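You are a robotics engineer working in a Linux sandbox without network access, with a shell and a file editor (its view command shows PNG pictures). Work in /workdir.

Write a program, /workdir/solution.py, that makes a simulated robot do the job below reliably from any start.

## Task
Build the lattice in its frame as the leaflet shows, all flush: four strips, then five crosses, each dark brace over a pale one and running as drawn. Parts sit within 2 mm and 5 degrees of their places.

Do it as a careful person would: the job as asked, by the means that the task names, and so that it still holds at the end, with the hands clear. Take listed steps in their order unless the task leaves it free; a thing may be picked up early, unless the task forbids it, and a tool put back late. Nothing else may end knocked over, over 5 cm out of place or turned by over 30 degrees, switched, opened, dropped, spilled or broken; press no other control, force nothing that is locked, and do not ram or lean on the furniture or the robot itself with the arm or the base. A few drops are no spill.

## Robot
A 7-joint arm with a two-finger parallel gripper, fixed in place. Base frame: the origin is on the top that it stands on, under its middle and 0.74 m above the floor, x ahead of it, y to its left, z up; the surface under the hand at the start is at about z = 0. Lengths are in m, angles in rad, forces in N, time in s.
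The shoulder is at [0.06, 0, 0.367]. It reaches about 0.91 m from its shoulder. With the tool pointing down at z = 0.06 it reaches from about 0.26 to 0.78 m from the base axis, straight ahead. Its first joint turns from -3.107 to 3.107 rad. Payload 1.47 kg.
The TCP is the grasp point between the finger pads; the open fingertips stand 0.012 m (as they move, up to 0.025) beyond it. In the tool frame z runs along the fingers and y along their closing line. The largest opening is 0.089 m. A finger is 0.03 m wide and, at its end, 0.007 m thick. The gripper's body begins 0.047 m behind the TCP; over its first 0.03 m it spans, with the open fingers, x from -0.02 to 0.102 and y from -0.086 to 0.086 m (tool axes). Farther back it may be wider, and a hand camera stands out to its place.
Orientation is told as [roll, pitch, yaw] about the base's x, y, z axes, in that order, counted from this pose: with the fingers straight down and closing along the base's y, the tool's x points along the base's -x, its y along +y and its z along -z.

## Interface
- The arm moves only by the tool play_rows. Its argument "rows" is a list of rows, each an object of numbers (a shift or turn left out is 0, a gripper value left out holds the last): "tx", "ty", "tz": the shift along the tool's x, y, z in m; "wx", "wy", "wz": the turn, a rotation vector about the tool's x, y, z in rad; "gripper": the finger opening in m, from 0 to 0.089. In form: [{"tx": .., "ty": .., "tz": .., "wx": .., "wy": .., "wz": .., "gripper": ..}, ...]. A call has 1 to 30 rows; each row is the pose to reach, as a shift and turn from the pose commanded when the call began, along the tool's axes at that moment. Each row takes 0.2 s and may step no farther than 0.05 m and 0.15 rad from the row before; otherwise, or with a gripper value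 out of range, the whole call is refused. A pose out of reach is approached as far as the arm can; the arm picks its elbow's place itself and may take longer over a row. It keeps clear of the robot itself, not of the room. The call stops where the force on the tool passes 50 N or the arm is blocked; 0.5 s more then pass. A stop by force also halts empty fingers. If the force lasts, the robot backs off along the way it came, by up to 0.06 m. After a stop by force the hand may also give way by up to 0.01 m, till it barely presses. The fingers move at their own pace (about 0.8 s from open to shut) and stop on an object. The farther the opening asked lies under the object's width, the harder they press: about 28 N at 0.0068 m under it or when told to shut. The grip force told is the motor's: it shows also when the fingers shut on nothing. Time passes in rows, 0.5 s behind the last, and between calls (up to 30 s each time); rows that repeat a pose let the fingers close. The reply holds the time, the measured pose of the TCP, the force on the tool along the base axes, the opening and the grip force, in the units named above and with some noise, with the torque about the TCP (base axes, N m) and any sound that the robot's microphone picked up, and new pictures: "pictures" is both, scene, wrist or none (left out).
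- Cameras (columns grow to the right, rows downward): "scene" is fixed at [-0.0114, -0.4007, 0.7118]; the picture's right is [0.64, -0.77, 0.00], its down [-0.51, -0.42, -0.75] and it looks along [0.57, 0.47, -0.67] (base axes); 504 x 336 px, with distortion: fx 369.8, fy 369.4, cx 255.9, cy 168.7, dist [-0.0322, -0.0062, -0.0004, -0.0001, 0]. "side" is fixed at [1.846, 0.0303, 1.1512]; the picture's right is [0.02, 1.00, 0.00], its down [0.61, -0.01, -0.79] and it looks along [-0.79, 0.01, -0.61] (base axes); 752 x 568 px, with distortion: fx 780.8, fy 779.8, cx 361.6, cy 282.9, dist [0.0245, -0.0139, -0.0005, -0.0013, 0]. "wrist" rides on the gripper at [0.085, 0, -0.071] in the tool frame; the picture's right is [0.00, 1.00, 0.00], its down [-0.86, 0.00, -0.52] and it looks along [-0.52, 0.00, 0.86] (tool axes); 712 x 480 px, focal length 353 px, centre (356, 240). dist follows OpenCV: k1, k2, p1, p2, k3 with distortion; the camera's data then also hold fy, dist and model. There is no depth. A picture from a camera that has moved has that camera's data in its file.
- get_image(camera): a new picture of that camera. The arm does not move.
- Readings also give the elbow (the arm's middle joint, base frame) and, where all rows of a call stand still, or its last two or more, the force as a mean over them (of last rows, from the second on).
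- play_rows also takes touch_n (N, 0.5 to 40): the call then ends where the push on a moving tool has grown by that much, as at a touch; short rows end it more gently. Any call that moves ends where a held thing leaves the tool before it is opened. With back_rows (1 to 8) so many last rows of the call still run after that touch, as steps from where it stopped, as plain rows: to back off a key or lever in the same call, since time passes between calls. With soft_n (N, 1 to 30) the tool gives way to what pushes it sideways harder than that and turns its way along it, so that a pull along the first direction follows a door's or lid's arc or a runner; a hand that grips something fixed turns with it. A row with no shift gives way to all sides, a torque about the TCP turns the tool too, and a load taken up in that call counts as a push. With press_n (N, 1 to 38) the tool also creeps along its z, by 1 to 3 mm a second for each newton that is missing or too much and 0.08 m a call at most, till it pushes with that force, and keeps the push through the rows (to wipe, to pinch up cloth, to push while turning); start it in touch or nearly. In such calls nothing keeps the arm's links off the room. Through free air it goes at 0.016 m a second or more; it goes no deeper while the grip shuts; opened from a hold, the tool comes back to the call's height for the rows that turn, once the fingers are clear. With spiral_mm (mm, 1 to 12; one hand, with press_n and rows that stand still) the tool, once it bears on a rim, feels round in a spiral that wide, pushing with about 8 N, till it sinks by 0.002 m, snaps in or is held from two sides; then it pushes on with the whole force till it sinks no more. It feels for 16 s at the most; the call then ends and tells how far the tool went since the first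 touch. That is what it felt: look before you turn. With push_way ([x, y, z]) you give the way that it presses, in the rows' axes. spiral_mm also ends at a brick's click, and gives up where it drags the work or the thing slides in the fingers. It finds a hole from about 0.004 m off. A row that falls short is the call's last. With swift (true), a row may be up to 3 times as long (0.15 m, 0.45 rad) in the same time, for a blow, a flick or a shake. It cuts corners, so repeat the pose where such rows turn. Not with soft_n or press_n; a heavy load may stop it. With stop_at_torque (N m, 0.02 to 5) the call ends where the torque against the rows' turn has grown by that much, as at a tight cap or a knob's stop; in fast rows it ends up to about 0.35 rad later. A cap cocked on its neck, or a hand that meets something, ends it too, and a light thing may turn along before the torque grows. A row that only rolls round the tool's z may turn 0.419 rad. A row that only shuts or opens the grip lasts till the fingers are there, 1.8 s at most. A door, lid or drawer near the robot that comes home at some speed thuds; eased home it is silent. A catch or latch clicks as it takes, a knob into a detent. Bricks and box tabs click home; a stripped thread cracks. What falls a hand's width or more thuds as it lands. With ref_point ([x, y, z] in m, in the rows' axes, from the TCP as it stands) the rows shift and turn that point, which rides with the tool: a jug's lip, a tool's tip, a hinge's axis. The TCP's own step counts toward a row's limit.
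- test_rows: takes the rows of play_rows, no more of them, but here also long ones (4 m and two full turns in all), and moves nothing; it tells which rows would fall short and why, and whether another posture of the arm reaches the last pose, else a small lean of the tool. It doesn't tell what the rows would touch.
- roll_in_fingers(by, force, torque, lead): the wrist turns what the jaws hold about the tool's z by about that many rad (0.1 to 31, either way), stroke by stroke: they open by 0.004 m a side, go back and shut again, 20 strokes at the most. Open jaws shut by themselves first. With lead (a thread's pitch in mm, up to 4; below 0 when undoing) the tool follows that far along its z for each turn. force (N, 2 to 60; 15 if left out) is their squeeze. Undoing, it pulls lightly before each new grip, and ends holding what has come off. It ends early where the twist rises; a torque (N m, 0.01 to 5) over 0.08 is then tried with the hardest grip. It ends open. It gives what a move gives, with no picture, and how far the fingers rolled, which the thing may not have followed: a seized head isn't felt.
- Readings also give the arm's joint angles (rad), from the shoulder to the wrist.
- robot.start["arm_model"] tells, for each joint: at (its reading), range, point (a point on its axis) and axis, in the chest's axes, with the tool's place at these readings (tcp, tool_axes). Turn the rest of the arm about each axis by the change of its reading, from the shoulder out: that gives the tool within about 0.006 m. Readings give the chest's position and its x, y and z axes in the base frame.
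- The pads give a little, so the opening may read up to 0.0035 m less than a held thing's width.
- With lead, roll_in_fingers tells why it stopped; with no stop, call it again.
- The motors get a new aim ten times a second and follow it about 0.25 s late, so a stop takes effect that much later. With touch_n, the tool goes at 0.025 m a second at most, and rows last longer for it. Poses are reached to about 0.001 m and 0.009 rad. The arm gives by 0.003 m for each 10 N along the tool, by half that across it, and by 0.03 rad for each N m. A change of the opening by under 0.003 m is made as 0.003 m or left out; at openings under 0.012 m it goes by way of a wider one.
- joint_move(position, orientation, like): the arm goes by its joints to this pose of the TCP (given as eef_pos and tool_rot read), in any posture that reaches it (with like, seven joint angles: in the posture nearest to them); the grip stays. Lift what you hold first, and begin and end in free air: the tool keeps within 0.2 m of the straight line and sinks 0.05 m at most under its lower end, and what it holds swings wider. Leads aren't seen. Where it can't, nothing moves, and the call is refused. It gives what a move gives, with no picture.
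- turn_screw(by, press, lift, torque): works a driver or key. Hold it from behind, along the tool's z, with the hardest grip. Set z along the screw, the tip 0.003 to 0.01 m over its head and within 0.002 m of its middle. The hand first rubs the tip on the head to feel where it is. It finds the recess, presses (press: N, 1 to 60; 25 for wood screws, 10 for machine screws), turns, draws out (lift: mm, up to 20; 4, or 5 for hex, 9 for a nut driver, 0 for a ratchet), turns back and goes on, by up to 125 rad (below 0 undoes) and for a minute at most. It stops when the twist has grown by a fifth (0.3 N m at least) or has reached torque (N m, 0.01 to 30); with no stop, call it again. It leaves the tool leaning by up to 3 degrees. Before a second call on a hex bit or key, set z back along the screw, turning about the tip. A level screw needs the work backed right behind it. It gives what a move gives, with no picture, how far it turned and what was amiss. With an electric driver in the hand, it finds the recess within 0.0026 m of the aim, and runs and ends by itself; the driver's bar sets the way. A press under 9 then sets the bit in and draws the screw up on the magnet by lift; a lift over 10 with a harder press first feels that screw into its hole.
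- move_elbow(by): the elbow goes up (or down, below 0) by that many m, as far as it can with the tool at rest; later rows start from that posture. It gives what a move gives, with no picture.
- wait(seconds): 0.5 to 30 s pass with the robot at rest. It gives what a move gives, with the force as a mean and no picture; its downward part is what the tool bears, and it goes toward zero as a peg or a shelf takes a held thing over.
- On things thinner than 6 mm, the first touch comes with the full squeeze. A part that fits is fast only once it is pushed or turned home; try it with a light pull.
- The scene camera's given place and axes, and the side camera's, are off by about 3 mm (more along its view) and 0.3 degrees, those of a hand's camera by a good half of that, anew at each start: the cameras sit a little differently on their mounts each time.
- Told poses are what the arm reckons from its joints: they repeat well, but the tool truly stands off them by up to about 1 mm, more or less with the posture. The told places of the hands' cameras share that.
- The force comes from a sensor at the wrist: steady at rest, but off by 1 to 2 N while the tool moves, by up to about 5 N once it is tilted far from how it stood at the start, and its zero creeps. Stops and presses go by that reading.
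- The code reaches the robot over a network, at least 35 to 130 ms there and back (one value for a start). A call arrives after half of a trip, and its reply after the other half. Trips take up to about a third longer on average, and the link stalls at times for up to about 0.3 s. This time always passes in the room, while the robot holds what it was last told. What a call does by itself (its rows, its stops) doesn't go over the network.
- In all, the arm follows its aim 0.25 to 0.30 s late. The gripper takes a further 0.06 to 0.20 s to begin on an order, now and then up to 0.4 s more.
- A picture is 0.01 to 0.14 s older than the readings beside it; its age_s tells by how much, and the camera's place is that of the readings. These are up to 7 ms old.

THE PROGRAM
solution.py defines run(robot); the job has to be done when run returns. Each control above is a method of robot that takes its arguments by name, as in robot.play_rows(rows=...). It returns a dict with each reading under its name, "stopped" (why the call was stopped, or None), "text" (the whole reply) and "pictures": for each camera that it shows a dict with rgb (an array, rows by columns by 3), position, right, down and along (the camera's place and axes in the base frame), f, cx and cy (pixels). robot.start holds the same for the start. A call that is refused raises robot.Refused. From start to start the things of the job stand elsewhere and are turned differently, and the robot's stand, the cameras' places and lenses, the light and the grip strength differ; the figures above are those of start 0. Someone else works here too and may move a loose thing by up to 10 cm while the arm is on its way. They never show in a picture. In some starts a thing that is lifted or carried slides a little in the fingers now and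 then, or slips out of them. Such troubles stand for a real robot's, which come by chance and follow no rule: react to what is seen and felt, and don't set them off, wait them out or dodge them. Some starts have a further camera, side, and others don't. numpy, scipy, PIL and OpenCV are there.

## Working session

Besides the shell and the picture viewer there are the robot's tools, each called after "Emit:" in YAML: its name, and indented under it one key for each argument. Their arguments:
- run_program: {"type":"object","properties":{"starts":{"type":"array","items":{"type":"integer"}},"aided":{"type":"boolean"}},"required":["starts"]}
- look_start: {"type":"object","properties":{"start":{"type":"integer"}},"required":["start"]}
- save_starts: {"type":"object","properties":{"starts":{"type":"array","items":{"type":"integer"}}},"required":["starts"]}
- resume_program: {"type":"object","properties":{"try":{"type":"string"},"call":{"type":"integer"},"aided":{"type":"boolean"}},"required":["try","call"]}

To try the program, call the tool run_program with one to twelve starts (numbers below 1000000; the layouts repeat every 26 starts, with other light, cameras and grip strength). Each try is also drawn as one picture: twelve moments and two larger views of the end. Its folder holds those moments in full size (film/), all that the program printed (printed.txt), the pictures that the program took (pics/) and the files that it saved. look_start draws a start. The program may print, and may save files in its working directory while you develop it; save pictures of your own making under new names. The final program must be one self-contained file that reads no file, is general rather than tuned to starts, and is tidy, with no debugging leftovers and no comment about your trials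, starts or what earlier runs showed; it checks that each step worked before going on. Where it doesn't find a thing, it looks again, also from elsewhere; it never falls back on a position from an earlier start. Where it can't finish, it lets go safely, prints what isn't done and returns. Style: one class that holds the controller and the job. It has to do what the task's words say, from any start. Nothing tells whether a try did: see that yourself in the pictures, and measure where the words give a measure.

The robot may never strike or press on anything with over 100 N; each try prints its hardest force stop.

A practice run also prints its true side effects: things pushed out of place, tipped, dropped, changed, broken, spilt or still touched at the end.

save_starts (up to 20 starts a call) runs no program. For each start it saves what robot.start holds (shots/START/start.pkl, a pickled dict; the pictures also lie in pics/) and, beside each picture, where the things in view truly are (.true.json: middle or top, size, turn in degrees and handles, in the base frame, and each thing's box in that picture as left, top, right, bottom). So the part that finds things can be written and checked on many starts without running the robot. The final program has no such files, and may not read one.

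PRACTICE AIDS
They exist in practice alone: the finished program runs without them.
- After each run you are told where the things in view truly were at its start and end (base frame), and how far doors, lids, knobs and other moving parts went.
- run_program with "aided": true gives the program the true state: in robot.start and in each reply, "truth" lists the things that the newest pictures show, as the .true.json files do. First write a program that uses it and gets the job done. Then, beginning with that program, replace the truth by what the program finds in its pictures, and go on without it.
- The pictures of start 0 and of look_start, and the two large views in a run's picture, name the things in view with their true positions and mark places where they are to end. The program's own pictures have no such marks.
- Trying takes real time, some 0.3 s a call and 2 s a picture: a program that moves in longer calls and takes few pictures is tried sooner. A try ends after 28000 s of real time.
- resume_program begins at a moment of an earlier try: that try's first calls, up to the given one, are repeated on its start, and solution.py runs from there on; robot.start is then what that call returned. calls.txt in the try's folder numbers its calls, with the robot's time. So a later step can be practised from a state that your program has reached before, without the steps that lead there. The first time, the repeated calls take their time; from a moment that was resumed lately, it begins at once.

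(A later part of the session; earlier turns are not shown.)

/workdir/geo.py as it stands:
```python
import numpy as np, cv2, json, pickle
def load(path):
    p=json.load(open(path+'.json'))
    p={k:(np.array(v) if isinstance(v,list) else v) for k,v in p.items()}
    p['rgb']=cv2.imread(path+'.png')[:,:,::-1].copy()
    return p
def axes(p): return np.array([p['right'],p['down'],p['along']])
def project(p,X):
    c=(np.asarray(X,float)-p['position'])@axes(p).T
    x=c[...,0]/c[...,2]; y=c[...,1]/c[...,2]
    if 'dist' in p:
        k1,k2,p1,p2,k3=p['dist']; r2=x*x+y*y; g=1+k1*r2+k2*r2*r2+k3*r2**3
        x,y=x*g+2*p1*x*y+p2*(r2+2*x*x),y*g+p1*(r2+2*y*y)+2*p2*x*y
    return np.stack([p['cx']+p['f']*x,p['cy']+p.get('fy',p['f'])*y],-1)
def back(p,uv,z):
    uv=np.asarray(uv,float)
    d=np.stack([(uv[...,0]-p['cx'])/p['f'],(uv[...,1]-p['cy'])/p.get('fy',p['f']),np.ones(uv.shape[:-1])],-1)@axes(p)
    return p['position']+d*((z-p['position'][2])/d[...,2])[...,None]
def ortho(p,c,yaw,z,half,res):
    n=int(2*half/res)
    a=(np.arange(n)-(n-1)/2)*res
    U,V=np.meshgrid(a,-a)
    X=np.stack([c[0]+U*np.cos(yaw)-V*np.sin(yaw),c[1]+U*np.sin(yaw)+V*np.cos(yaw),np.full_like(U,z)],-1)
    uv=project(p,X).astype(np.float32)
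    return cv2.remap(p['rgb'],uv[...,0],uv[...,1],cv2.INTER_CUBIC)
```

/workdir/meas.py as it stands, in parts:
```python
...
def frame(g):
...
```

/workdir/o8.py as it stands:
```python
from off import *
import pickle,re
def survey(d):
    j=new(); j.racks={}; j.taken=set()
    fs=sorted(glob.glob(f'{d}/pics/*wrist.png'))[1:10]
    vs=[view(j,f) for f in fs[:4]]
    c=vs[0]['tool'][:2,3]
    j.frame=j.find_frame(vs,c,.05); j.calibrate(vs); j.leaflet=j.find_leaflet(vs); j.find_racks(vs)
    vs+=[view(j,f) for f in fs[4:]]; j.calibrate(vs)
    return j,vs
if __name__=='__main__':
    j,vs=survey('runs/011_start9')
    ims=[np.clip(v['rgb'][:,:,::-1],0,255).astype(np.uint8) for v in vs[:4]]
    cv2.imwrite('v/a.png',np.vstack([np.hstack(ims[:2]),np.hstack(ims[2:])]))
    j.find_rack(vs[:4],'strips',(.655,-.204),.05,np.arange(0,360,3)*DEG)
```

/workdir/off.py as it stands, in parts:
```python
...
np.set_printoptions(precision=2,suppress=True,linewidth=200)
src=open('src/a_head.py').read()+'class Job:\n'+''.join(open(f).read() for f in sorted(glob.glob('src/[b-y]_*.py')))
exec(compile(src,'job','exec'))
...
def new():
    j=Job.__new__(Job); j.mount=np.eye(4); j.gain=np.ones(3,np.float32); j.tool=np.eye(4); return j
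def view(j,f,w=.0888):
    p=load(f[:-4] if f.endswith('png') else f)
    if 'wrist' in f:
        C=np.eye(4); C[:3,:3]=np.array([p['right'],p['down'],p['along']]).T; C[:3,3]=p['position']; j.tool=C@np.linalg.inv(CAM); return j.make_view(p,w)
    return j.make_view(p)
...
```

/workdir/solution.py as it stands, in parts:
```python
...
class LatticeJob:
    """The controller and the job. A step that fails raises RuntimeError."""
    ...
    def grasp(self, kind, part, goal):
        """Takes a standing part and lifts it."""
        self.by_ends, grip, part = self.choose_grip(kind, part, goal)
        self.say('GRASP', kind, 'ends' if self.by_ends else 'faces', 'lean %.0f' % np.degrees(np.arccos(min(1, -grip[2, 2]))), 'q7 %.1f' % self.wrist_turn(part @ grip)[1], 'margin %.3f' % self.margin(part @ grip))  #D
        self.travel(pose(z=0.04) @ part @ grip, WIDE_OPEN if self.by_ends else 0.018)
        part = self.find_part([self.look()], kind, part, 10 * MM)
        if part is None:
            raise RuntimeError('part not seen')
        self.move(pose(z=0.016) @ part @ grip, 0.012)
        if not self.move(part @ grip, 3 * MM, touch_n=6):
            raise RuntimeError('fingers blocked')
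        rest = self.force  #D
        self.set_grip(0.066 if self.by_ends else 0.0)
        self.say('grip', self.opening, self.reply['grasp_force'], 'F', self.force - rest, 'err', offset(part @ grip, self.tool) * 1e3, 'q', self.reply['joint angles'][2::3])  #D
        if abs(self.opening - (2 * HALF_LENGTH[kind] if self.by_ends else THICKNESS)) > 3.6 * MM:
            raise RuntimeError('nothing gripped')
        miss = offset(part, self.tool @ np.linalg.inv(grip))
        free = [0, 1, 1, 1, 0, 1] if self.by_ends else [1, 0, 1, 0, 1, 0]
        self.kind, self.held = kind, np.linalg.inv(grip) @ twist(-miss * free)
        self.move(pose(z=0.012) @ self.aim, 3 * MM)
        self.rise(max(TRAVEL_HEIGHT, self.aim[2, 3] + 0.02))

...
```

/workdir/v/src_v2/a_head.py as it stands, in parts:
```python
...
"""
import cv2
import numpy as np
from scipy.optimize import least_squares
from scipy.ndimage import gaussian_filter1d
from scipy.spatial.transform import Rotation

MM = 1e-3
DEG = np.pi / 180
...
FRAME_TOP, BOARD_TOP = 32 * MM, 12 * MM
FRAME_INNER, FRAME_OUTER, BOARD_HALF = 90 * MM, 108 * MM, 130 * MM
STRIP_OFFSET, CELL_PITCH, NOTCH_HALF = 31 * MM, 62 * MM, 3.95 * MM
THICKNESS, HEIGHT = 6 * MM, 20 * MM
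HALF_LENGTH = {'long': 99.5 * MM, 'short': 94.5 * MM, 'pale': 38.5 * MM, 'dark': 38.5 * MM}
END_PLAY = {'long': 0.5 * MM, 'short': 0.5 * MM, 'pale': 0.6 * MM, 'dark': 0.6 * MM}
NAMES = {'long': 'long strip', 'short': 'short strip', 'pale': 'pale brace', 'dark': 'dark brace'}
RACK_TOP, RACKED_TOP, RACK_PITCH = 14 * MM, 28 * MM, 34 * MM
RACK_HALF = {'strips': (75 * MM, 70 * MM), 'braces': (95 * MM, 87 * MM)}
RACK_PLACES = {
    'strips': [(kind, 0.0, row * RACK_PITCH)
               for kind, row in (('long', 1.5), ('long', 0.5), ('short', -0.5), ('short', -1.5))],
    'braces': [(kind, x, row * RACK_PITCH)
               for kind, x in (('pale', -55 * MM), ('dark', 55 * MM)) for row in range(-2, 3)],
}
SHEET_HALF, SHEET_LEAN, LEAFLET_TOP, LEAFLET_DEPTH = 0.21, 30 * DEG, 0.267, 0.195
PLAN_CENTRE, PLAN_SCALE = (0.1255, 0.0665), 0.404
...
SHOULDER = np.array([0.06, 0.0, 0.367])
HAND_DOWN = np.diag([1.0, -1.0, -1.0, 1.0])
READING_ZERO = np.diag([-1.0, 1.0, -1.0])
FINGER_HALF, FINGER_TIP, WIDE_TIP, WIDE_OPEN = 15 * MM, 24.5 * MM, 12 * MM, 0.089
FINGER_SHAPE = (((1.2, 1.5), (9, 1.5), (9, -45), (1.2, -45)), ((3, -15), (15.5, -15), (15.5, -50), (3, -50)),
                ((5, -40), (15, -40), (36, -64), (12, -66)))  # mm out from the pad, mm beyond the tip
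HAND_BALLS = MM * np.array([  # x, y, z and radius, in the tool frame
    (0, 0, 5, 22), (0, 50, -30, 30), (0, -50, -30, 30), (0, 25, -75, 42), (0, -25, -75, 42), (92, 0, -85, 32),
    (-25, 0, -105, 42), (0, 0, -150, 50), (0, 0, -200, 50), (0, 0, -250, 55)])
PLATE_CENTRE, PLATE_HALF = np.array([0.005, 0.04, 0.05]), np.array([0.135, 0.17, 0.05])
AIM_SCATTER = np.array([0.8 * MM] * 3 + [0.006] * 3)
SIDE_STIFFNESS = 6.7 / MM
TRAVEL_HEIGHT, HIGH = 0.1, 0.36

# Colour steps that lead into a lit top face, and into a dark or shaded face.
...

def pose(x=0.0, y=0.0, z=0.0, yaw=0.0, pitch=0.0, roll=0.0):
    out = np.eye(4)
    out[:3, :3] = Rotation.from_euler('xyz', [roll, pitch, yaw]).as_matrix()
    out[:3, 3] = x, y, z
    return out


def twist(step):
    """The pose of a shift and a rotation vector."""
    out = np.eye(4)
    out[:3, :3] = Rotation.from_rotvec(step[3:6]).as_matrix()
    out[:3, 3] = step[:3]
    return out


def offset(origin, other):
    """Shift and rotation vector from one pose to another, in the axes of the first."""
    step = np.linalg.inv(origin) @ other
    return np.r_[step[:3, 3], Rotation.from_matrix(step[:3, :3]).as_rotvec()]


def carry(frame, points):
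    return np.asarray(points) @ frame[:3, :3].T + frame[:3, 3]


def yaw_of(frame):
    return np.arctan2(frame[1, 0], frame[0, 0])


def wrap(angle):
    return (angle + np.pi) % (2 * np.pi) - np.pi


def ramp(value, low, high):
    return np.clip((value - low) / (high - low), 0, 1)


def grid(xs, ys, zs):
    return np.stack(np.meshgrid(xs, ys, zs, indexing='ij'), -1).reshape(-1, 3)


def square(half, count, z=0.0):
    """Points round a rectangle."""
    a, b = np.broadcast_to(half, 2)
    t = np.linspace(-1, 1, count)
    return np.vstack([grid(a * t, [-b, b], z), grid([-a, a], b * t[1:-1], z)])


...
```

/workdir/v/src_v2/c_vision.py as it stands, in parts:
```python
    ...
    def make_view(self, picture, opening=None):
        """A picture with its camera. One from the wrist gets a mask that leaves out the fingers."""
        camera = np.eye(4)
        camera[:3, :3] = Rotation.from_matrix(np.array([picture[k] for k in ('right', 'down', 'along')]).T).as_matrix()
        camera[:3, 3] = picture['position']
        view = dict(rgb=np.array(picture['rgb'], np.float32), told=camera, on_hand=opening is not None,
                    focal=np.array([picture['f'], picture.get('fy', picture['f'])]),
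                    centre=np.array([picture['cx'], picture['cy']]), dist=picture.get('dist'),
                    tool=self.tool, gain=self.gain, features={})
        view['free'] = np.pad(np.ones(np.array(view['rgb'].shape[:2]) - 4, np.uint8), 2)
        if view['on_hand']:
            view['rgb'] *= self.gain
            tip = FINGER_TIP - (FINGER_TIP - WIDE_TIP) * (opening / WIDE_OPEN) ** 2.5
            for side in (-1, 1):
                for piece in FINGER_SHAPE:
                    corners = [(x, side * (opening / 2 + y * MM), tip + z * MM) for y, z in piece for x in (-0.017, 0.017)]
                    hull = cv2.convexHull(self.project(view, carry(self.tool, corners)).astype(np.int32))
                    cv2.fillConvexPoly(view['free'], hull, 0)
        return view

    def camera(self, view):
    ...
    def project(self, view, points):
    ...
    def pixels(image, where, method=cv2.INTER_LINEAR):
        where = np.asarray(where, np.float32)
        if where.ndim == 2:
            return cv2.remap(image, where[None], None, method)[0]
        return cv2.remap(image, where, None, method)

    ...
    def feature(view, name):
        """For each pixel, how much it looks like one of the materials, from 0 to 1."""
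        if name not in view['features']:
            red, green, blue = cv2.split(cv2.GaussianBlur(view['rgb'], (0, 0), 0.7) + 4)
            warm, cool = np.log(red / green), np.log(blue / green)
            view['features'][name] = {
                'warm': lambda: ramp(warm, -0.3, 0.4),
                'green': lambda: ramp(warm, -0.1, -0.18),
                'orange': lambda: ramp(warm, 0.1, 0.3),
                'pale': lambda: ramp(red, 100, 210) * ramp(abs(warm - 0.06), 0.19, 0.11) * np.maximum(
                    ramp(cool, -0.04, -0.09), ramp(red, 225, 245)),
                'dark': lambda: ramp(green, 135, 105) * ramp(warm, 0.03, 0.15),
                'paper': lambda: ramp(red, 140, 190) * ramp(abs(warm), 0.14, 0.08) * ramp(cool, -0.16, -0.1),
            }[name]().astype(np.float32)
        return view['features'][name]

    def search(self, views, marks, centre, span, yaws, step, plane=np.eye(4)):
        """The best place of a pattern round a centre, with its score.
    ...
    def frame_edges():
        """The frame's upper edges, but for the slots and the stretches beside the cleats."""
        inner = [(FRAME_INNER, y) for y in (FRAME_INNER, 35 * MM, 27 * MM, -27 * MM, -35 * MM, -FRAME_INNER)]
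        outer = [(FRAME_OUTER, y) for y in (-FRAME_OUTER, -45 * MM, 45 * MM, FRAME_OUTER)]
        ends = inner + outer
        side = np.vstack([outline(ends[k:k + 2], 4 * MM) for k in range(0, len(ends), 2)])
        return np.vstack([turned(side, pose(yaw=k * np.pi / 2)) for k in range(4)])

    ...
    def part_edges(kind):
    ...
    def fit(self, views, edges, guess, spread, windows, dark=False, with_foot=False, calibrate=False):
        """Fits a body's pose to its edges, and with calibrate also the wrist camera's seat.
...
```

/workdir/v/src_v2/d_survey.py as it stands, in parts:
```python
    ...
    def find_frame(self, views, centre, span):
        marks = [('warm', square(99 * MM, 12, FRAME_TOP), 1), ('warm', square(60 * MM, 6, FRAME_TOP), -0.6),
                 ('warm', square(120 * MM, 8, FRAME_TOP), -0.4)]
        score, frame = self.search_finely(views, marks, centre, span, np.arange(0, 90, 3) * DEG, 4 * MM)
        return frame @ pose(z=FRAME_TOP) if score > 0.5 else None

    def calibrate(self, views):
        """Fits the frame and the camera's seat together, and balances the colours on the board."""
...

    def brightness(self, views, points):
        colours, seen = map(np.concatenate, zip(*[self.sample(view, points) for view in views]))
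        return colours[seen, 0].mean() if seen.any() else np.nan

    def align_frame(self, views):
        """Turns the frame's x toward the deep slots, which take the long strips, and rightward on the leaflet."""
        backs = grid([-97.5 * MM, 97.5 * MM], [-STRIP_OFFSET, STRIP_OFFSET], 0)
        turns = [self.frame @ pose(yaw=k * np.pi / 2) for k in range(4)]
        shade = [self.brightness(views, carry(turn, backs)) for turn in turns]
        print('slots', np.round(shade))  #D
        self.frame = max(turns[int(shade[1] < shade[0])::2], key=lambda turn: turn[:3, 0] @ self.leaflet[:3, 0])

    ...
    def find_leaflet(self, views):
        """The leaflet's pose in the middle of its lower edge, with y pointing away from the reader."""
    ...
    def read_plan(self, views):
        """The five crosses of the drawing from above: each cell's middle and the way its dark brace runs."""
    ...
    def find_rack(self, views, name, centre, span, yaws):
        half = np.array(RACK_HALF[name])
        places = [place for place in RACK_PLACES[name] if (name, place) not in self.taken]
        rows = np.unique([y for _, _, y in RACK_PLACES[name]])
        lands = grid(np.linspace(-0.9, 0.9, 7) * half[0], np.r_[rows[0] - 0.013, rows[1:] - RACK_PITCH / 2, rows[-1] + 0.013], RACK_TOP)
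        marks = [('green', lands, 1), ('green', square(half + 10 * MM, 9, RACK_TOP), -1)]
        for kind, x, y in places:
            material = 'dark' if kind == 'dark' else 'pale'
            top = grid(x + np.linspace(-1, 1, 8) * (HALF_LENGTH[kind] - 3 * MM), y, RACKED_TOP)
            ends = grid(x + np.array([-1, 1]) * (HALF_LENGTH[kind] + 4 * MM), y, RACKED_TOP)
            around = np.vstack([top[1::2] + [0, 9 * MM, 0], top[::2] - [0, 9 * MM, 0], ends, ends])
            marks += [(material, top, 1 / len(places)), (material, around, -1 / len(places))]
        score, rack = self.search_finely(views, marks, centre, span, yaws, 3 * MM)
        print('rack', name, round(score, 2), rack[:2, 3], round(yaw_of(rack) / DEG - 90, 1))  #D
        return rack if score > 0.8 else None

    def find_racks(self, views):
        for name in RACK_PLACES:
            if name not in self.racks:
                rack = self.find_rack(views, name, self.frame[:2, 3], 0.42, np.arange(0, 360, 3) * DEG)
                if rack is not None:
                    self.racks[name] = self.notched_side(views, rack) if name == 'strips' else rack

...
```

```bash
cd /workdir; python3 - <<'E'
import re
def sub(f,a,b,n=1):
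    s=open(f).read(); assert s.count(a)>=1,(f,a); open(f,'w').write(s.replace(a,b) if n==0 else s.replace(a,b,n))
A='src/a_head.py'
sub(A,"import cv2\n","from itertools import product\n\nimport cv2\n")
sub(A,"from scipy.optimize import least_squares\nfrom scipy.ndimage import gaussian_filter1d\n","from scipy.ndimage import gaussian_filter1d\nfrom scipy.optimize import least_squares\n")
sub(A,"108 * MM, 130 * MM\n","108 * MM, 128 * MM\nCLEAT_TOP, CLEAT_HALF = 23 * MM, (41 * MM, 8 * MM)\n")
sub(A,"END_PLAY = {'long': 0.5 * MM, 'short': 0.5 * MM, 'pale': 0.6 * MM, 'dark': 0.6 * MM}\n",
"STRIPS = ('long', 'short')\nNOTCHES = {'long': (-STRIP_OFFSET, STRIP_OFFSET), 'short': (-STRIP_OFFSET, STRIP_OFFSET), 'pale': (0,), 'dark': (0,)}\nNOTCHED_ON_TOP = ('long', 'pale')\nEND_PLAY = 0.55 * MM\n")
sub(A,"FINGER_SHAPE =","PINCH_OPEN = 15 * MM\nFINGER_SHAPE =")
sub(A,"def ramp(","""def about(origin, other):
    \"\"\"A pose in the axes of another.\"\"\"
    return np.linalg.inv(origin) @ other


def ramp(""")
sub(A,"step = np.linalg.inv(origin) @ other","step = about(origin, other)")

C='src/c_vision.py'
sub(C,"tip = FINGER_TIP - (FINGER_TIP - WIDE_TIP) * (opening / WIDE_OPEN) ** 2.5","tip = self.tip_at(opening)")
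sub(C,"""                    hull = cv2.convexHull(self.project(view, carry(self.tool, corners)).astype(np.int32))
                    cv2.fillConvexPoly(view['free'], hull, 0)
        return view
""","""                    self.blank(view, view['free'], carry(self.tool, corners))
        return view

    def blank(self, view, mask, corners):
        \"\"\"Clears a mask where the picture shows the convex body with these corners.\"\"\"
        cv2.fillConvexPoly(mask, cv2.convexHull(np.round(self.project(view, corners)).astype(np.int32)), 0)
""")
sub(C,"""                'pale': lambda: ramp(red, 100, 210) * ramp(abs(warm - 0.06), 0.19, 0.11) * np.maximum(
                    ramp(cool, -0.04, -0.09), ramp(red, 225, 245)),
                'dark': lambda: ramp(green, 135, 105) * ramp(warm, 0.03, 0.15),
""","""                'wood': lambda: np.maximum(ramp(abs(warm - 0.02), 0.12, 0.07) * ramp(cool, -0.05, -0.11) * ramp(green, 45, 70),
                                           ramp(abs(warm - 0.02), 0.16, 0.11) * ramp(green, 203, 218)),
                'pale': lambda: LatticeJob.feature(view, 'wood') * ramp(green, 100, 210),
                'dark': lambda: ramp(green, 135, 110) * ramp(warm, 0.04, 0.12) * ramp(warm - cool, 0.85, 0.7),
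""")
E
sed -i "s/'class Job:\\\\n'/'class LatticeJob:\\\\n'/; s/Job.__new__(Job)/LatticeJob.__new__(LatticeJob); j.tip=FINGER_TIP; j.done=[]; j.racks={}; j.taken=set(); j.leaflet=None; j.held=None/" off.py; grep -n "Job" off.py
cat > src/b_motion.py <<'E'
    """The controller and the job. A step that fails raises RuntimeError."""

    def __init__(self, robot):
        self.robot = robot
        self.mount = np.eye(4)              # the wrist camera's true seat, from its told one
        self.gain = np.ones(3, np.float32)  # its colour balance
        self.tip = FINGER_TIP               # how far the shut fingers reach beyond the TCP
        self.jaw = np.eye(4)                # the middle between the pads, in the tool frame
        self.frame = self.leaflet = self.plan = None
        self.first_views = []               # the bench before anything was moved
        self.racks = {}
        self.taken = set()                  # the racks' places that are empty
        self.done = []                      # the parts that are set in, with their places in the frame
        self.held = None                    # the held part's pose in the tool frame
        self.kind, self.by_ends = None, False
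        self.stray = None                   # where the part in work last was, once it is out of its rack
        self.random = np.random.default_rng(0)
        self.read(robot.start)
        self.aim = self.tool
        self.n = 0  #D
        np.set_printoptions(precision=2, suppress=True, linewidth=200)  #D

    def say(self, *a):  #D
        print('[%d %.0fs]' % (self.n, self.reply['time_s']), *a)  #D
  #D
    def dump(self, tag):  #D
        views, traces, gaps, x = self.dbg  #D
        im = np.clip(views[0]['rgb'][:, :, ::-1], 0, 255).astype(np.uint8).copy()  #D
        for h, g in zip(traces[0][1], gaps):  #D
            cv2.circle(im, tuple(np.round(h).astype(int)), 1, (255, 0, 0) if abs(g) < .8 else (0, 0, 255), -1)  #D
        for t in self.reply.get('truth', []) if tag == 'held' else []:  #D
            if t['name'].startswith(self.kind) and np.linalg.norm(np.array(t['centre']) - self.tool[:3, 3]) < 0.055 and t['centre'][2] > .03: self.say('   TRUE', (np.array(t['centre']) - carry(self.tool @ self.held, [0, 0, -0.01])) @ (self.tool @ self.held)[:3, :3] * 1e3, t['tilt'], t['foot_top_z'])  #D
        cv2.imwrite('d%03d_%s.jpg' % (self.n, tag), im)  #D
  #D
    # ------------------------------------------------------------------ moving

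    def read(self, reply):
        self.reply = reply
        self.tool = pose(*reply['eef_pos'], *reply['tool_rot'][::-1])
        self.tool[:3, :3] = self.tool[:3, :3] @ READING_ZERO
        self.opening = reply['gripper_width']
        self.force = np.array(reply.get('mean force', reply['ft_force']), float)

    def command(self, control, goal, **arguments):
        """Calls a control that moves the arm and watches the held part. Returns whether the goal was reached."""
        try:
            self.read(control(**arguments))
        except self.robot.Refused as refusal:
            raise RuntimeError(f'a move was refused: {refusal}') from refusal
        self.n += 1  #D
        reached = not self.reply['stopped'] and 'out of reach' not in self.reply['text']
        if not reached: self.say('stop', str(self.reply['stopped'])[:60], self.force, self.tool[:3, 3] * 1e3, [k for k in self.reply if 'reach' in k])  #D
        self.aim = goal if reached else self.tool
        if self.held is not None:
            self.stray = carry(self.tool, self.held[:3, 3])
            if self.opening < (0.07 if self.by_ends else 3 * MM) or 'left the tool' in str(self.reply['stopped']):
                self.held = None
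                raise RuntimeError('it slipped out of the fingers')
        return reached

    def play(self, poses, grip=None, **options):
        rows = [dict(zip(('tx', 'ty', 'tz', 'wx', 'wy', 'wz'), map(float, offset(self.aim, p)))) for p in poses]
        if grip is not None:
            rows[0]['gripper'] = float(grip)
        return self.command(self.robot.play_rows, poses[-1], rows=rows, **options)

    def jump(self, tool):
        """Goes to a pose by the joints, into the posture with the elbow up."""
        bearing, turn = self.wrist_turn(tool)
        angles = Rotation.from_matrix(tool[:3, :3] @ READING_ZERO).as_euler('xyz')
        self.command(self.robot.joint_move, tool, position=tool[:3, 3].tolist(), orientation=angles.tolist(),
                     like=[float(bearing), 0, 0, 2.1, 0, 1.1, float(turn)])

    @staticmethod
    def line(start, goal, step, turn=0.13):
        change = offset(start, goal)
        count = int(max(np.linalg.norm(change[:3]) / step, np.linalg.norm(change[3:]) / turn)) + 1
        return [start @ twist(change * k / count) for k in range(1, count + 1)]

    def follow(self, poses, grip=None, **options):
        return all(self.play(poses[k:k + 20], grip, **options) for k in range(0, len(poses), 20))

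    def move(self, goal, step=0.03, grip=None, **options):
        return self.follow(self.line(self.aim, goal, step) + [goal] * 2, grip, **options)

    def trim(self):
        """In free air, draws the aim toward the measured pose: stops leave the two apart."""
        error = offset(self.aim, self.tool)
        usual = np.clip(error, -AIM_SCATTER, AIM_SCATTER)
        self.aim = self.aim @ twist(np.where(abs(error) > 1.5 * AIM_SCATTER, error, error - 0.75 * usual))

    def set_grip(self, opening):
        self.play([self.aim] * 4, opening)

    def rise(self, height, step=0.015):
        if self.aim[2, 3] < height - MM:
            self.move(pose(z=height - self.aim[2, 3]) @ self.aim, step)
            self.trim()

    def tip_at(self, opening):
        return self.tip - (FINGER_TIP - WIDE_TIP) * (opening / WIDE_OPEN) ** 2.5

    def fingers_down(self, spot):
        """The tool's pose with the tips of the shut fingers on a spot."""
        return spot @ HAND_DOWN @ pose(z=-self.tip) @ np.linalg.inv(self.jaw)

    @staticmethod
    def wrist_turn(tool):
        """The direction from the shoulder to the wrist, and about what the last joint reads."""
        wrist = tool[:3, 3] - 0.247 * tool[:3, 2] - SHOULDER
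        bearing = np.arctan2(wrist[1], wrist[0])
        return bearing, wrap(bearing - yaw_of(tool))

    def margin(self, tool):
        """How far a pose is from the limits of the arm's reach and from the things that stand tall."""
        axis = tool[:3, 2]
        knee = tool[:3, 3] - 0.247 * axis
        outward = (knee - SHOULDER) * [1, 1, 0]
        outward -= axis * (outward @ axis)
        wrist = knee - 0.076 * outward / np.linalg.norm(outward)
        stretch = np.linalg.norm(wrist - SHOULDER)
        centres, radii = np.vstack([carry(tool, HAND_BALLS[:, :3]), wrist]), np.r_[HAND_BALLS[:, 3], 0.06]
        if self.held is not None:
            ends = grid([-HALF_LENGTH[self.kind], HALF_LENGTH[self.kind]], 0, -HEIGHT / 2)
            centres, radii = np.vstack([centres, carry(tool @ self.held, ends)]), np.r_[radii, 0.01, 0.01]
        gaps = np.linalg.norm(np.maximum(abs(centres - PLATE_CENTRE) - PLATE_HALF, 0), axis=1)
        if self.leaflet is not None:
            x, y, z = carry(np.linalg.inv(self.leaflet), centres).T
            across = np.max([z * np.sin(SHEET_LEAN) - y * np.cos(SHEET_LEAN), z - LEAFLET_TOP, y - LEAFLET_DEPTH], axis=0)
            along = abs(x) - SHEET_HALF
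            gaps = np.minimum(gaps, np.where(along > 0, np.hypot(along, np.maximum(across, 0)), across))
        return min(0.634 - stretch, stretch - 0.168, (gaps - radii).min() - 0.005, 0.1 * (2.45 - abs(self.wrist_turn(tool)[1])))

    def ease(self, tool):
        """How well the arm can come down on a pose: over 0.5 if it can at all."""
        room = min(self.margin(tool), self.margin(pose(z=0.04) @ tool))
        return min(room, 0) + 0.1 * min(room, 0.02) - 1e-4 * abs(self.wrist_turn(tool)[1]) + (room > 0)

    def either_way(self, place, grip):
        """The place as it is or turned end for end, whichever suits the arm in this grip."""
        return max((place, place @ pose(yaw=np.pi)), key=lambda way: self.ease(way @ grip))

    def sweep(self, start, goal):
        """Poses along a straight line, with the hand turning the way that the last joint allows."""
        yaws = [np.subtract(*self.wrist_turn(end)) for end in (start, goal)]
        leans = [pose(yaw=-yaw) @ pose(*-end[:3, 3]) @ end for yaw, end in zip(yaws, (start, goal))]
        shift, lean = goal[:3, 3] - start[:3, 3], offset(*leans)
        count = int(max(np.linalg.norm(shift) / 0.035, (abs(yaws[1] - yaws[0]) + np.linalg.norm(lean)) / 0.13)) + 1
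        return [pose(*start[:3, 3] + shift * s, yaws[0] + (yaws[1] - yaws[0]) * s) @ leans[0] @ twist(lean * s)
                for s in np.arange(1, count + 1) / count]

    def travel(self, goal, grip=None):
        """Goes to a pose above the things on the bench, by the lowest way that is clear."""
        if abs(self.reply['joint angles'][2]) > 0.6 and self.aim[2, 3] > TRAVEL_HEIGHT - 0.02:
            self.command(self.robot.move_elbow, self.aim, by=0.1)
        routes = []
        for height in (TRAVEL_HEIGHT, 0.2, HIGH):
            ends = [pose(z=max(0, height - end[2, 3])) @ end for end in (self.aim, goal)]
            hubs = [pose(*self.frame[:2, 3] - end[:2, 3]) @ end for end in ends]
            for stops in (ends, [ends[0], *hubs, ends[1]]):
                stops = [self.aim, *stops, goal]
                routes.append([p for a, b in zip(stops, stops[1:]) for p in self.sweep(a, b)])
        allowed = min(0, self.margin(self.aim), self.margin(goal)) - 3 * MM
        route = max(routes, key=lambda poses: min(allowed, *map(self.margin, poses)))
        if route is not routes[0]: self.say('route', [r is route for r in routes].index(True), min(map(self.margin, route)))  #D
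        if not self.follow(route + [goal], grip):
            raise RuntimeError('the arm was stopped on its way')
        self.trim()

    def look(self):
        reply = self.robot.get_image(camera='wrist')
        self.n += 1  #D
        self.reply = dict(self.reply, truth=reply.get('truth', []))  #D
        return self.make_view(reply['pictures']['wrist'], self.opening)

    def stations(self, point, height):
        """Poses from which the camera sees a point: each with the slopes of its line of sight and a cost."""
        options = []
        for z, turn, ahead, aside in product({height, max(height, 0.25), max(height, HIGH)}, np.arange(12) * np.pi / 6,
                                             (0.45, 0.25), (0, -0.35, 0.35)):
            drop = z - CAMERA_SEAT[2] - point[2]
            eye = pose(*point[:2], z, turn) @ pose(drop * ahead, drop * aside)
            tool = eye @ pose(-CAMERA_SEAT[0]) @ HAND_DOWN
            cost = 100 * max(0, 0.01 - self.margin(tool)) + 3 * (z - height) + 0.4 * abs(aside)
            options.append((tool, (eye[:2, 3] - point[:2]) / drop, cost))
        return options

    def look_at(self, point, height, yaw):
        """Takes a picture of a point from as near to this height and this side as the arm can get."""
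        wanted = 0.45 * np.array([np.cos(yaw), np.sin(yaw)])
        self.travel(min(self.stations(point, height), key=lambda s: s[2] + np.linalg.norm(s[1] - wanted))[0], WIDE_OPEN)
        return self.look()

    def look_round(self, point, height, count):
        """Takes pictures of a point from sides that lie as far apart as the arm's reach allows."""
        options, chosen, views = self.stations(point, height), [], []
        for _ in range(count):
            chosen.append(min(options, key=lambda s: s[2] - min((np.linalg.norm(s[1] - c[1]) for c in chosen), default=0)))
        for tool, _, _ in sorted(chosen, key=lambda s: self.wrist_turn(s[0])[1], reverse=self.wrist_turn(self.aim)[1] > 0):
            self.travel(tool, WIDE_OPEN)
            views.append(self.look())
        return views

E
python3 - <<'E'
s=open('src/a_head.py').read()
s=s.replace("PINCH_OPEN =","CAMERA_SEAT = (0.085, 0.0, -0.071)\nPINCH_OPEN =")
open('src/a_head.py','w').write(s)
s=open('src/b_motion.py').read().replace("reverse=self.wrist_turn(self.aim)[1] > 0","reverse=bool(self.wrist_turn(self.aim)[1] > 0)")
open('src/b_motion.py','w').write(s)
E
```

```text
6:src=open('src/a_head.py').read()+'class LatticeJob:\n'+''.join(open(f).read() for f in sorted(glob.glob('src/[b-y]_*.py')))
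10:    j=LatticeJob.__new__(LatticeJob); j.tip=FINGER_TIP; j.done=[]; j.racks={}; j.taken=set(); j.leaflet=None; j.held=None; j.mount=np.eye(4); j.gain=np.ones(3,np.float32); j.tool=np.eye(4); return j
```

```bash
cd /workdir; cat > src/f_stray.py <<'E'
    # ------------------------------------------------------------------ finding a part that has gone astray

    def blocks(self):
        """The known things as upright blocks, each with its name, the pose of its top and its half sizes."""
        blocks = [('board', self.frame @ pose(z=BOARD_TOP - FRAME_TOP), (BOARD_HALF, BOARD_HALF))]
        for side in self.sides():
            blocks += [('rim', side @ pose(y=RIM_MIDDLE), (FRAME_OUTER, FRAME_OUTER - RIM_MIDDLE)),
                       ('cleat', side @ pose(y=FRAME_OUTER + CLEAT_HALF[1], z=CLEAT_TOP - FRAME_TOP), CLEAT_HALF)]
        parts = [(kind, self.frame @ place) for kind, place in self.done]
        for name, rack in self.racks.items():
            blocks.append(('rack', rack @ pose(z=RACK_TOP), RACK_HALF[name]))
            parts += [(p[0], rack @ pose(*p[1:], RACKED_TOP)) for p in RACK_PLACES[name] if p not in self.taken]
        return blocks + [(kind, top, (HALF_LENGTH[kind], THICKNESS / 2)) for kind, top in parts]

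    def headroom(self, points, grow=MM):
        """How far points are above the known things, which are taken that much wider."""
        ground = np.zeros(points.shape[:-1])
        x, y = points[..., 0].copy(), points[..., 1].copy()
        for _, top, (length, width) in self.blocks():
            if np.hypot(np.clip(top[0, 3], x.min(), x.max()) - top[0, 3],
                        np.clip(top[1, 3], y.min(), y.max()) - top[1, 3]) < length + width:
                dx, dy = x - top[0, 3], y - top[1, 3]
                inside = abs(dx * top[0, 0] + dy * top[1, 0]) < length + grow
                inside &= abs(dx * top[0, 1] + dy * top[1, 1]) < width + grow
                ground = np.maximum(ground, top[2, 3] * inside)
        return points[..., 2] - ground

    def mark_strays(self, views):
        """Maps in each view where it shows a part's material (1) and where not (-1), but for the known parts (0)."""
        for view, material in product(views, ('wood', 'dark')):
            unknown = view['free'].copy()
            for kind, top, (length, width) in self.blocks():
                if kind in HALF_LENGTH and material_of(kind) == material:
                    foot = (RACK_TOP if top[2, 3] < FRAME_TOP - MM else BOARD_TOP) - top[2, 3]
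                    self.blank(view, unknown, carry(top, grid(np.array([-1, 1]) * (length + 2 * MM),
                                                             np.array([-1, 1]) * (width + MM), [0, foot])))
            ridge = grid([-SHEET_HALF, SHEET_HALF], LEAFLET_TOP * np.tan(SHEET_LEAN), LEAFLET_TOP)
            sheet = carry(self.leaflet, np.vstack([ridge * [1, 0, 0], ridge]))
            camera = self.camera(view)
            ahead = (sheet - camera[:3, 3]) @ camera[:3, 2] - 0.03
            if ahead[:2].min() > 0:
                share = np.where(ahead[2:] < 0, ahead[:2] / np.maximum(ahead[:2] - ahead[2:], 1e-6), 1)[:, None]
                self.blank(view, unknown, np.vstack([sheet[:2], sheet[:2] + share * (sheet[2:] - sheet[:2])]))
            view['features']['stray ' + material] = cv2.GaussianBlur((2 * self.feature(view, material) - 1) * unknown, (0, 0), 1)

    @staticmethod
    def skin(kind):
        """Points spread evenly over a part's long faces and edges, from its middle, with their normals."""
        count = 520 if kind in STRIPS else 300
        x = ((np.arange(count) + 0.5) / count * 2 - 1) * (HALF_LENGTH[kind] - MM * (kind not in STRIPS))
        turn = np.arange(count) * (5 ** 0.5 - 1) / 2 % 1
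        side, along = np.where(turn < 0.5, 1, -1), turn % 0.5 * 2 * (HEIGHT + THICKNESS)
        face = along < HEIGHT
        y = side * np.where(face, THICKNESS / 2, along - HEIGHT - THICKNESS / 2)
        z = side * np.where(face, along - HEIGHT / 2, HEIGHT / 2)
        notch = (abs(x[:, None] - NOTCHES[kind]).min(1) < NOTCH_HALF) & ((z > 0) == (kind in NOTCHED_ON_TOP))
        return np.c_[x, y, z * ~notch, 0 * x, side * face, side * ~face][~(notch & face)]

    def overlap(self, views, kind, states):
        """For states of a part (its middle, roll, pitch and yaw): how much its outline covers of its
        material in the pictures, less what it covers of other things; and the share of the former."""
        skin = self.skin(kind)
        turns = Rotation.from_euler('xyz', states[:, 3:]).as_matrix().transpose(0, 2, 1)
        points, normals = skin[:, :3] @ turns + states[:, None, :3], skin[:, 3:] @ turns
        room = self.headroom(points, -1.5 * MM)
        net, whole = 0, 1e-9
        for view in views:
            rays = self.camera(view)[:3, 3] - points
            area = np.maximum((rays * normals).sum(-1), 0) / np.linalg.norm(rays, axis=-1) * (room > -1.5 * MM)
            values = self.pixels(view['features']['stray ' + material_of(kind)], self.project(view, points))
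            net, whole = net + (area * values).mean(1), whole + (area * abs(values)).mean(1)
        sunk = np.maximum(-7 * MM - room, 0).mean(1)
        return net / len(views) - 20 * sunk, 0.5 + 0.5 * net / whole

    def evolve(self, views, kind, states, scales):
        """Improves on the best of some states by ever smaller random steps."""
        half = HALF_LENGTH[kind]
        for scale in scales:
            states = states[np.argsort(-self.overlap(views, kind, states)[0])[:8]]
            steps = self.random.normal(size=(64, 6)) * (self.random.random((64, 6)) < 0.6) * scale
            children = np.repeat(states, 8, axis=0)
            heading = np.exp(1j * children[:, 5]) * (2 * steps[:, 0] + 1j * steps[:, 1])
            children += np.c_[heading.real, heading.imag, steps[:, 2:] / [1, HEIGHT / 3, half, half]]
            states = np.vstack([states, children])
        return states[self.overlap(views, kind, states)[0].argmax()]

    def find_stray(self, views, kind, centre, span):
        """The pose of a part that lies, leans or stands anywhere round a centre, or None."""
        half, material = HALF_LENGTH[kind], 'stray ' + material_of(kind)
        self.mark_strays(views)
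        states = []
        for z in np.arange(3, 46, 7) * MM:
            axis = grid(np.linspace(-0.9, 0.9, 14) * half, 0, z)
            flanks = axis + np.outer((-1) ** np.arange(14), [0, 18 * MM, 0])
            _, spot = self.search(views, [(material, axis, 1), (material, flanks, -0.3)], centre, span,
                                  np.arange(0, np.pi, 4 * MM / half), 3 * MM)
            states += [(*spot[:2, 3], z, roll, slope / half, yaw_of(spot))
                       for roll in np.arange(8) * np.pi / 4 for slope in (-0.01, 0, 0.01)]
        rough = self.evolve(views, kind, np.array(states), np.geomspace(5 * MM, MM, 12))
        states = np.array([self.evolve(views, kind, (rough + [0, 0, 0, roll, 0, 0])[None], np.geomspace(2.5 * MM, 0.3 * MM, 12))
                           for roll in np.arange(4) * np.pi / 2])
        scores, shares = self.overlap(views, kind, states)
        best = scores.argmax()
        before = self.overlap(self.first_views, kind, states)[0][best]
        self.found = states[best]  #D
        print('   stray', kind, states[best][:3] * 1e3, wrap(states[best][3:]) / DEG, 'scores', scores * 100, 'share %.2f before %.2f' % (shares[best], before * 100))  #D
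        if scores[best] < 0.03 or shares[best] < 0.75 or before > 0.5 * scores[best]:
            return None
        return pose(*states[best, :3], *states[best, :2:-1]) @ pose(z=HEIGHT / 2)

    def refresh_racks(self, views, point):
        """Finds the racks near a point again. Returns whether they were all seen."""
        seen = True
        for name, rack in self.racks.items():
            if np.linalg.norm(rack[:2, 3] - point[:2]) < 0.14:
                found = self.find_rack(views, name, rack[:2, 3], 0.12, yaw_of(rack) + np.arange(-45, 46, 3) * DEG)
                self.racks[name] = rack if found is None else found
                seen &= found is not None
        return seen

    def locate(self, kind):
        """Looks for the part in work, first where it last was and then all over the bench."""
        for attempt in range(5):
            centre = np.r_[self.stray[:2], RACK_TOP]
            views = self.look_round(centre, 0.2, 4)
            if not self.refresh_racks(views, centre):
                self.refresh_racks(self.look_round(centre, HIGH, 3), centre)
            self.keep(views, kind, centre)  #D
            part = self.find_stray(views, kind, centre, 0.15)
            if part is not None and np.linalg.norm(part[:2, 3] - centre[:2]) < 0.06:
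                return part, views
            if part is None:
                part = self.find_stray(self.overview(0.1 * (attempt % 2)), kind, self.frame[:2, 3], 0.45)
            if part is not None:
                self.stray = part[:3, 3]
        raise LookupError('it was not found')

    def keep(self, views, kind, centre):  #D
        import pickle  #D
        tr = [t for t in self.reply.get('truth', []) if t['name'].startswith(kind)]  #D
        for t in tr:  #D
            if not any(k == kind and np.linalg.norm(carry(top, [0, 0, -.01]) - t['centre']) < .006 for k, top, _ in self.blocks()): self.say('   truly', np.array(t['centre']) * 1e3, t['yaw'], t['tilt'], t['foot_top_z'])  #D
        pack = lambda vs: [dict(v, rgb=v['rgb'].astype(np.float16), features={k: f.astype(np.float16) for k, f in v['features'].items() if 'stray' in k and vs is not views}) for v in vs]  #D
        pickle.dump(dict(views=pack(views), kind=kind, centre=centre, truth=tr, state={k: getattr(self, k) for k in ('frame', 'racks', 'taken', 'done', 'mount', 'leaflet', 'tip', 'jaw')}), open('case%03d.pkl' % self.n, 'wb'))  #D
  #D
    # ------------------------------------------------------------------ bringing it back into shape

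    def yard(self):
        """A free spot on the bench at the board's edge, beside a cleat, with y pointing away from the board."""
        def merit(spot):
            tool = self.fingers_down(pose(y=YARD_GAP))
            free = self.headroom(carry(spot, grid(np.linspace(-0.11, 0.11, 30), np.linspace(5 * MM, 0.07, 10), 0))).min()
            reach = min(self.margin(self.either_way(spot, tool) @ tool), 0.03)
            return 10 * free + 10 * min(reach, 0) + reach + 0.1 * np.linalg.norm(spot[:2, 3] - self.leaflet[:2, 3])
        return max((side @ pose(x, BOARD_HALF, -FRAME_TOP) for side in self.sides() for x in (-0.06, 0.06)), key=merit)

    def finger_points(self, opening):
        """Points on the undersides of the two fingers, in the tool frame."""
        steps = np.array([(0, 0), (3.5, 0), (7, 0), (10.5, 15), (14, 15)]) * MM
        return np.vstack([grid(np.linspace(-FINGER_HALF, FINGER_HALF, 7), [-opening / 2 - out, opening / 2 + out],
                               self.tip_at(opening) - up) for out, up in steps])

    def loose_grips(self, kind, part):
        """Grips across a part, however it lies: tools, openings, finger points, depths of bite and costs."""
        middle = part @ pose(z=-HEIGHT / 2)
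        ring = square((THICKNESS / 2, HEIGHT / 2), 5)[:, [2, 0, 1]]
        grips = []
        for along in np.linspace(-1, 1, 11 if kind in STRIPS else 5) * (HALF_LENGTH[kind] - 0.012):
            piece = np.vstack([carry(middle, ring + [along + x, 0, 0]) for x in (-0.012, 0, 0.012)])
            for pitch, roll in product(np.array([0, -12, 12, -24, 24]) * DEG, np.array([0, -15, 15, -30, 30]) * DEG):
                spot = pose(*carry(middle, [along, 0, 0]), yaw_of(part), pitch, roll) @ pose(z=-5 * MM)
                _, y, z = carry(np.linalg.inv(spot), piece).T
                bite = min(z[side * y > (side * y).max() - 2.5 * MM].max() for side in (-1, 1))
                for gaps in ((5 * MM, 5 * MM), (1.5 * MM, 7.5 * MM), (7.5 * MM, 1.5 * MM)):
                    low, high = y.min() - gaps[0], y.max() + gaps[1]
                    tool = spot @ pose(y=(low + high) / 2) @ HAND_DOWN @ pose(z=-self.tip_at(high - low))
                    cost = 0.015 * abs(along) + 6 * MM * abs(pitch) + 4 * MM * abs(roll) + 0.3 * abs(gaps[0] - 5 * MM)
                    grips.append((tool, high - low, carry(tool, self.finger_points(high - low)), bite, cost))
        return tuple(map(np.array, zip(*grips)))

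    def best_grip(self, grips, shift=np.zeros(3)):
        """The best of these grips that has room and is in reach if the part is shifted so: tool, opening and bite."""
        tools, openings, fingers, bites, costs = grips
        lifts = np.maximum(0.5 * MM - self.headroom(fingers + shift, 1.5 * MM).min(1), 0)
        bites = bites - lifts
        for k in np.argsort(costs - np.minimum(bites, 8 * MM)):
            if bites[k] > 4 * MM:
                tool = pose(*shift) @ tools[k] @ pose(z=-lifts[k])
                if self.ease(self.either_way(tool, np.eye(4))) > 0.5:
                    return tool, openings[k], bites[k]
        return None

    def yard_place(self, held):
        """How to put a part down in the yard from this grip: standing, or lying with its upper edge outward."""
        grip, middle = np.linalg.inv(held), self.yard() @ pose(y=YARD_GAP)
        places = [middle @ pose(z=THICKNESS / 2, roll=-np.pi / 2) @ pose(yaw=yaw) for yaw in (0, np.pi)]
        places += [middle @ pose(z=HEIGHT / 2, yaw=yaw, roll=roll) for yaw in (0, np.pi) for roll in (0, np.pi)]
        upright = max(-(place @ pose(z=HEIGHT / 2) @ grip)[2, 2] for place in places)
        tools = [place @ pose(z=HEIGHT / 2) @ grip for place in places]
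        return max((tool for tool in tools if -tool[2, 2] > upright - 0.01), key=self.ease)

    def set_down(self):
        """Puts the held part down in the yard, by feel."""
        tool = self.yard_place(self.held)
        self.say('SET DOWN ease %.2f' % self.ease(tool))  #D
        self.travel(pose(z=0.035) @ tool)
        self.move(pose(z=-5 * MM) @ tool, 3 * MM, touch_n=5)
        self.release()

    def take_anyhow(self, kind, part, tool, opening, bite):
        """Takes a part in a grip across it. Returns whether the fingers got down round it."""
        tool = max((tool, tool @ pose(yaw=np.pi)), key=lambda t: min(self.ease(t), self.ease(self.yard_place(about(t, part)))))
        self.say('ANYHOW', offset(part, tool)[:3] * 1e3, 'lean %.0f' % np.degrees(np.arccos(min(1, -tool[2, 2]))), 'opening %.1f bite %.1f' % (opening * 1e3, bite * 1e3))  #D
        self.travel(tool @ pose(z=-0.035), opening)
        self.move(tool @ pose(z=0.5 * MM), 2.5 * MM, touch_n=3)
        if offset(tool, self.tool)[2] < 3 * MM - bite:
            self.move(tool @ pose(z=-0.03), 0.01)
            return False
        self.set_grip(0.0)
        self.say('   width %.1f short by %.1f' % (self.opening * 1e3, -offset(tool, self.tool)[2] * 1e3))  #D
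        if self.opening < 3 * MM:
            self.release()
            return False
        self.kind, self.by_ends, self.held = kind, False, about(tool, part)
        self.lift()
        return True

    def drag(self, kind, part, grips):
        """Presses on a part that the fingers can't get round and slides it to where they can."""
        middle, half = part @ pose(z=-HEIGHT / 2), HALF_LENGTH[kind]
        body = carry(middle, self.skin(kind)[:, :3])
        pushes = []
        for along, pitch, roll in product((0, -0.4 * half, 0.4 * half), *[np.array([0, -12, 12, -24, 24]) * DEG] * 2):
            spot = carry(middle, [along, 0, 0])
            top = body[np.linalg.norm(body - spot, axis=1) < 0.018, 2].max()
            tool = self.fingers_down(pose(*spot[:2], top, yaw_of(part), pitch, roll))
            tool = self.either_way(pose(z=top - carry(tool, self.finger_points(0))[:, 2].min()) @ tool, np.eye(4))
            pushes.append((min(self.ease(tool), 1) - 0.01 * (abs(pitch) + abs(roll) + abs(along) / half), tool))
        tool = max(pushes, key=lambda push: push[0])[1]
        moving = np.vstack([body, carry(tool, self.finger_points(0))])
        options = []
        for turn in yaw_of(part) + np.arange(12) * np.pi / 6:
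            way = np.array([np.cos(turn), np.sin(turn), 0])
            for length in np.arange(12, 100, 12) * MM:
                path = moving + np.linspace(0.25, 1, 4)[:, None, None] * length * way
                snag = np.mean((self.headroom(path, 0) < -3 * MM).any(0) & (self.headroom(moving, 0) > -3 * MM))
                if snag > 0.02:
                    break
                free = all(self.best_grip(grips, share * length * way) is not None for share in (0.6, 1))
                inward = (self.frame[:3, 3] - part[:3, 3]) @ way
                options.append((free - length * (4 * free - 1) * 2 + 0.3 * inward - 5 * snag + 0.05 * self.random.random(), length * way))
                if free:
                    break
        if not options:
            raise RuntimeError('it is wedged in')
        shift = max(options, key=lambda option: option[0])[1]
        self.say('DRAG', shift * 1e3, 'merit %.2f' % max(o[0] for o in options))  #D
        self.travel(pose(z=0.025) @ tool, 0.0)
        self.move(pose(z=-6 * MM) @ tool, 2.5 * MM, touch_n=3)
        self.follow([self.aim] * 3 + self.line(self.aim, pose(*shift) @ self.aim, 3 * MM), press_n=4,
                    push_way=(-self.aim[2, :3]).tolist())
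        self.aim = self.tool
        self.stray = part[:3, 3] + shift
        self.rise(self.aim[2, 3] + 0.03)

    def sidelong(self, spot):
        """For work with the shut fingers at a spot in the yard: the tool's pose at a y and a z from there."""
        tool = self.fingers_down(self.either_way(spot, self.fingers_down(np.eye(4))))
        return lambda y, z: pose(*carry(spot, [0, y, z]) - spot[:3, 3]) @ tool

    def tip_over(self, spot, y):
        """Lays a part that stands upside down in the yard on its face, toward the board."""
        at = self.sidelong(spot)
        self.say('TIP OVER')  #D
        self.travel(at(y + 0.016, 0.035), 0.0)
        self.move(at(y + 0.016, 0.015), 3 * MM, touch_n=4)
        self.move(at(y, 0.015), 2 * MM, touch_n=4)
        self.rise(0.06)

    def roll_up(self, spot, y):
        """Stands up a part that lies in the yard: the fingers push it to the board's edge, roll it up
        that edge and draw it clear."""
        at = self.sidelong(spot)

        def push(start):
            """Pushes toward the board. Returns where that ends."""
            self.move(at(start, 0.025), 0.01)
            self.trim()
            self.move(at(start, MM), 3 * MM, touch_n=4)
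            self.move(at(0, MM), 2 * MM, touch_n=5)
            return offset(spot, self.tool)[1] - offset(spot, at(0, 0))[1]

        self.travel(at(y + 0.024, 0.035), 0.0)
        wall = push(y + 0.024) - HEIGHT
        self.say('ROLL UP wall %.1f' % (wall * 1e3))  #D
        if not 2 * MM < wall < 11 * MM:
            self.move(at(wall + 0.026, 0.03), 5 * MM)
            raise RuntimeError('it does not lie at the edge of the board')
        angles = np.linspace(4, 84, 19) * DEG
        radii = HEIGHT - 1.7 * MM + 1.3 * MM * np.sin(np.minimum(2 * angles, np.pi / 2))
        arc = [at(wall + radius * np.cos(angle), radius * np.sin(angle)) for angle, radius in zip(angles, radii)]
        self.play(arc + arc[-1:] * 2)
        self.move(at(wall + 2 * MM, 0.026), 3 * MM)
        width = push(wall + 0.018) - wall
        self.say('   width %.1f' % (width * 1e3))  #D
        self.move(at(wall + width + 4 * MM, MM), 2 * MM)
        self.move(at(wall + width + 4 * MM, 0.03), 0.01)
        if abs(width - THICKNESS) < 2 * MM:
            self.move(at(THICKNESS / 2, 0.03), 0.01, PINCH_OPEN)
            self.trim()
            if self.move(at(THICKNESS / 2, BOARD_TOP + 1.5 * MM), 3 * MM, touch_n=4):
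                self.set_grip(0.0)
                self.move(at(YARD_GAP, BOARD_TOP + 2 * MM), 3 * MM, touch_n=10)
            self.release()

    def standing_pose(self, views, kind, part):
        """The exact pose of a part if it stands level and the right way up, else None."""
        if part[2, 2] < np.cos(22 * DEG):
            return None
        guess = pose(*part[:3, 3], yaw_of(part), np.arcsin(-part[2, 0]))
        half = HALF_LENGTH[kind]
        top, share = self.fit(views, self.part_edges(kind), guess, [2 * MM, 1.5 * MM, 2 * MM, 0, 2 * MM / half, MM / half],
                              (4, 3, 2, 2), dark=kind == 'dark')
        self.say('   standing share %.2f' % share, top[:3, 3] * 1e3, 'ends %.1f' % (top[2, 0] * half * 1e3))  #D
        return pose(*top[:3, 3], yaw_of(top)) if share > 0.55 and abs(top[2, 0]) * half < 1.2 * MM else None

    def recover(self, kind, goal, via_yard):
        """One step toward holding the stray part in a grip for setting it in."""
        part, views = self.locate(kind)
        self.stray = part[:3, 3]
        yard = self.yard()
        there = about(yard, part @ pose(z=-HEIGHT / 2))
        x, y, _ = there[:3, 3]
        in_yard = abs(x) < 0.02 and 0 < y < 0.055 and abs(there[0, 0]) > np.cos(15 * DEG) and abs(there[2, 0]) < 0.1
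        standing = self.standing_pose(views, kind, part) if in_yard or not via_yard else None
        if standing is not None and self.choose_grip(kind, standing, goal) is not None:
            self.grasp(kind, standing, goal)
        elif in_yard and there[1, 2] > 0.7:
            self.roll_up(yard @ pose(x), y)
        elif in_yard and there[2, 2] < -0.9 and y > 0.023:
            self.tip_over(yard @ pose(x), y)
        else:
            grips = self.loose_grips(kind, part)
            grip = self.best_grip(grips)
            if grip is not None and self.take_anyhow(kind, part, *grip):
                self.set_down()
            else:
                self.drag(kind, part, grips)

E
cat > src/e_job.py <<'E'
    # ------------------------------------------------------------------ taking a part

    def choose_grip(self, kind, part, goal):
        """The most upright grip that has room and that the arm can bring to the goal: by the faces, else by
        the ends. Returns which of the two, the tool's pose in the part's axes and the part's pose, or None."""
        grips = []
        for lean in np.array([0, -3, 3, -6, 6, -9, -12, 9, 12]) * DEG:
            depth = min(8 * MM if kind == 'dark' else 10 * MM, 12.5 * MM - FINGER_HALF * abs(np.sin(lean)))
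            shift = {'long': 15 * MM, 'short': 10 * MM}.get(kind, 0)
            grips.append((False, self.fingers_down(pose(x=shift, z=-depth, pitch=lean))))
        for lean in np.arange(0, 40, 3) * -DEG if kind not in STRIPS else ():
            depth = 11 * MM - 9 * MM * abs(np.sin(lean))
            longer = self.tip - self.tip_at(2 * HALF_LENGTH[kind])
            grips.append((True, self.fingers_down(pose(z=-depth, yaw=np.pi / 2, pitch=lean) @ pose(x=6 * MM, z=-longer))))
        for by_ends, grip in grips:
            start, end = self.either_way(part, grip), self.either_way(goal, grip)
            fingers = carry(start @ grip, self.finger_points(WIDE_OPEN if by_ends else PINCH_OPEN))
            if min(self.ease(start @ grip), self.ease(end @ grip)) > 0.5 and self.headroom(fingers).min() > 0:
                return by_ends, grip, start
        return None

    def find_part(self, view, kind, near):
        """The exact pose of a part that stands near this one, or None."""
        material, half, z = 'dark' if kind == 'dark' else 'pale', HALF_LENGTH[kind], near[2, 3]
        top = grid(np.linspace(-1, 1, 14) * (half - 3 * MM), [-1.5 * MM, 1.5 * MM], z)
        tips = grid([2 * MM - half, half - 2 * MM], 0, z)
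        marks = [(material, top, 1), (material, top * [1, 3.2, 1], -0.7),
                 (material, tips, 0.3), (material, tips * [(half + 2 * MM) / (half - 2 * MM), 1, 1], -0.3)]
        score, rough = self.search([view], marks, near[:2, 3], 8 * MM, yaw_of(near) + np.arange(-4, 5) * MM / half, 0.7 * MM)
        part, share = self.fit([view], self.part_edges(kind), rough @ pose(z=z), [1.5 * MM, MM, 0.2 * MM, 0, 0, 0.02],
                               (6, 3, 2, 2), dark=kind == 'dark')
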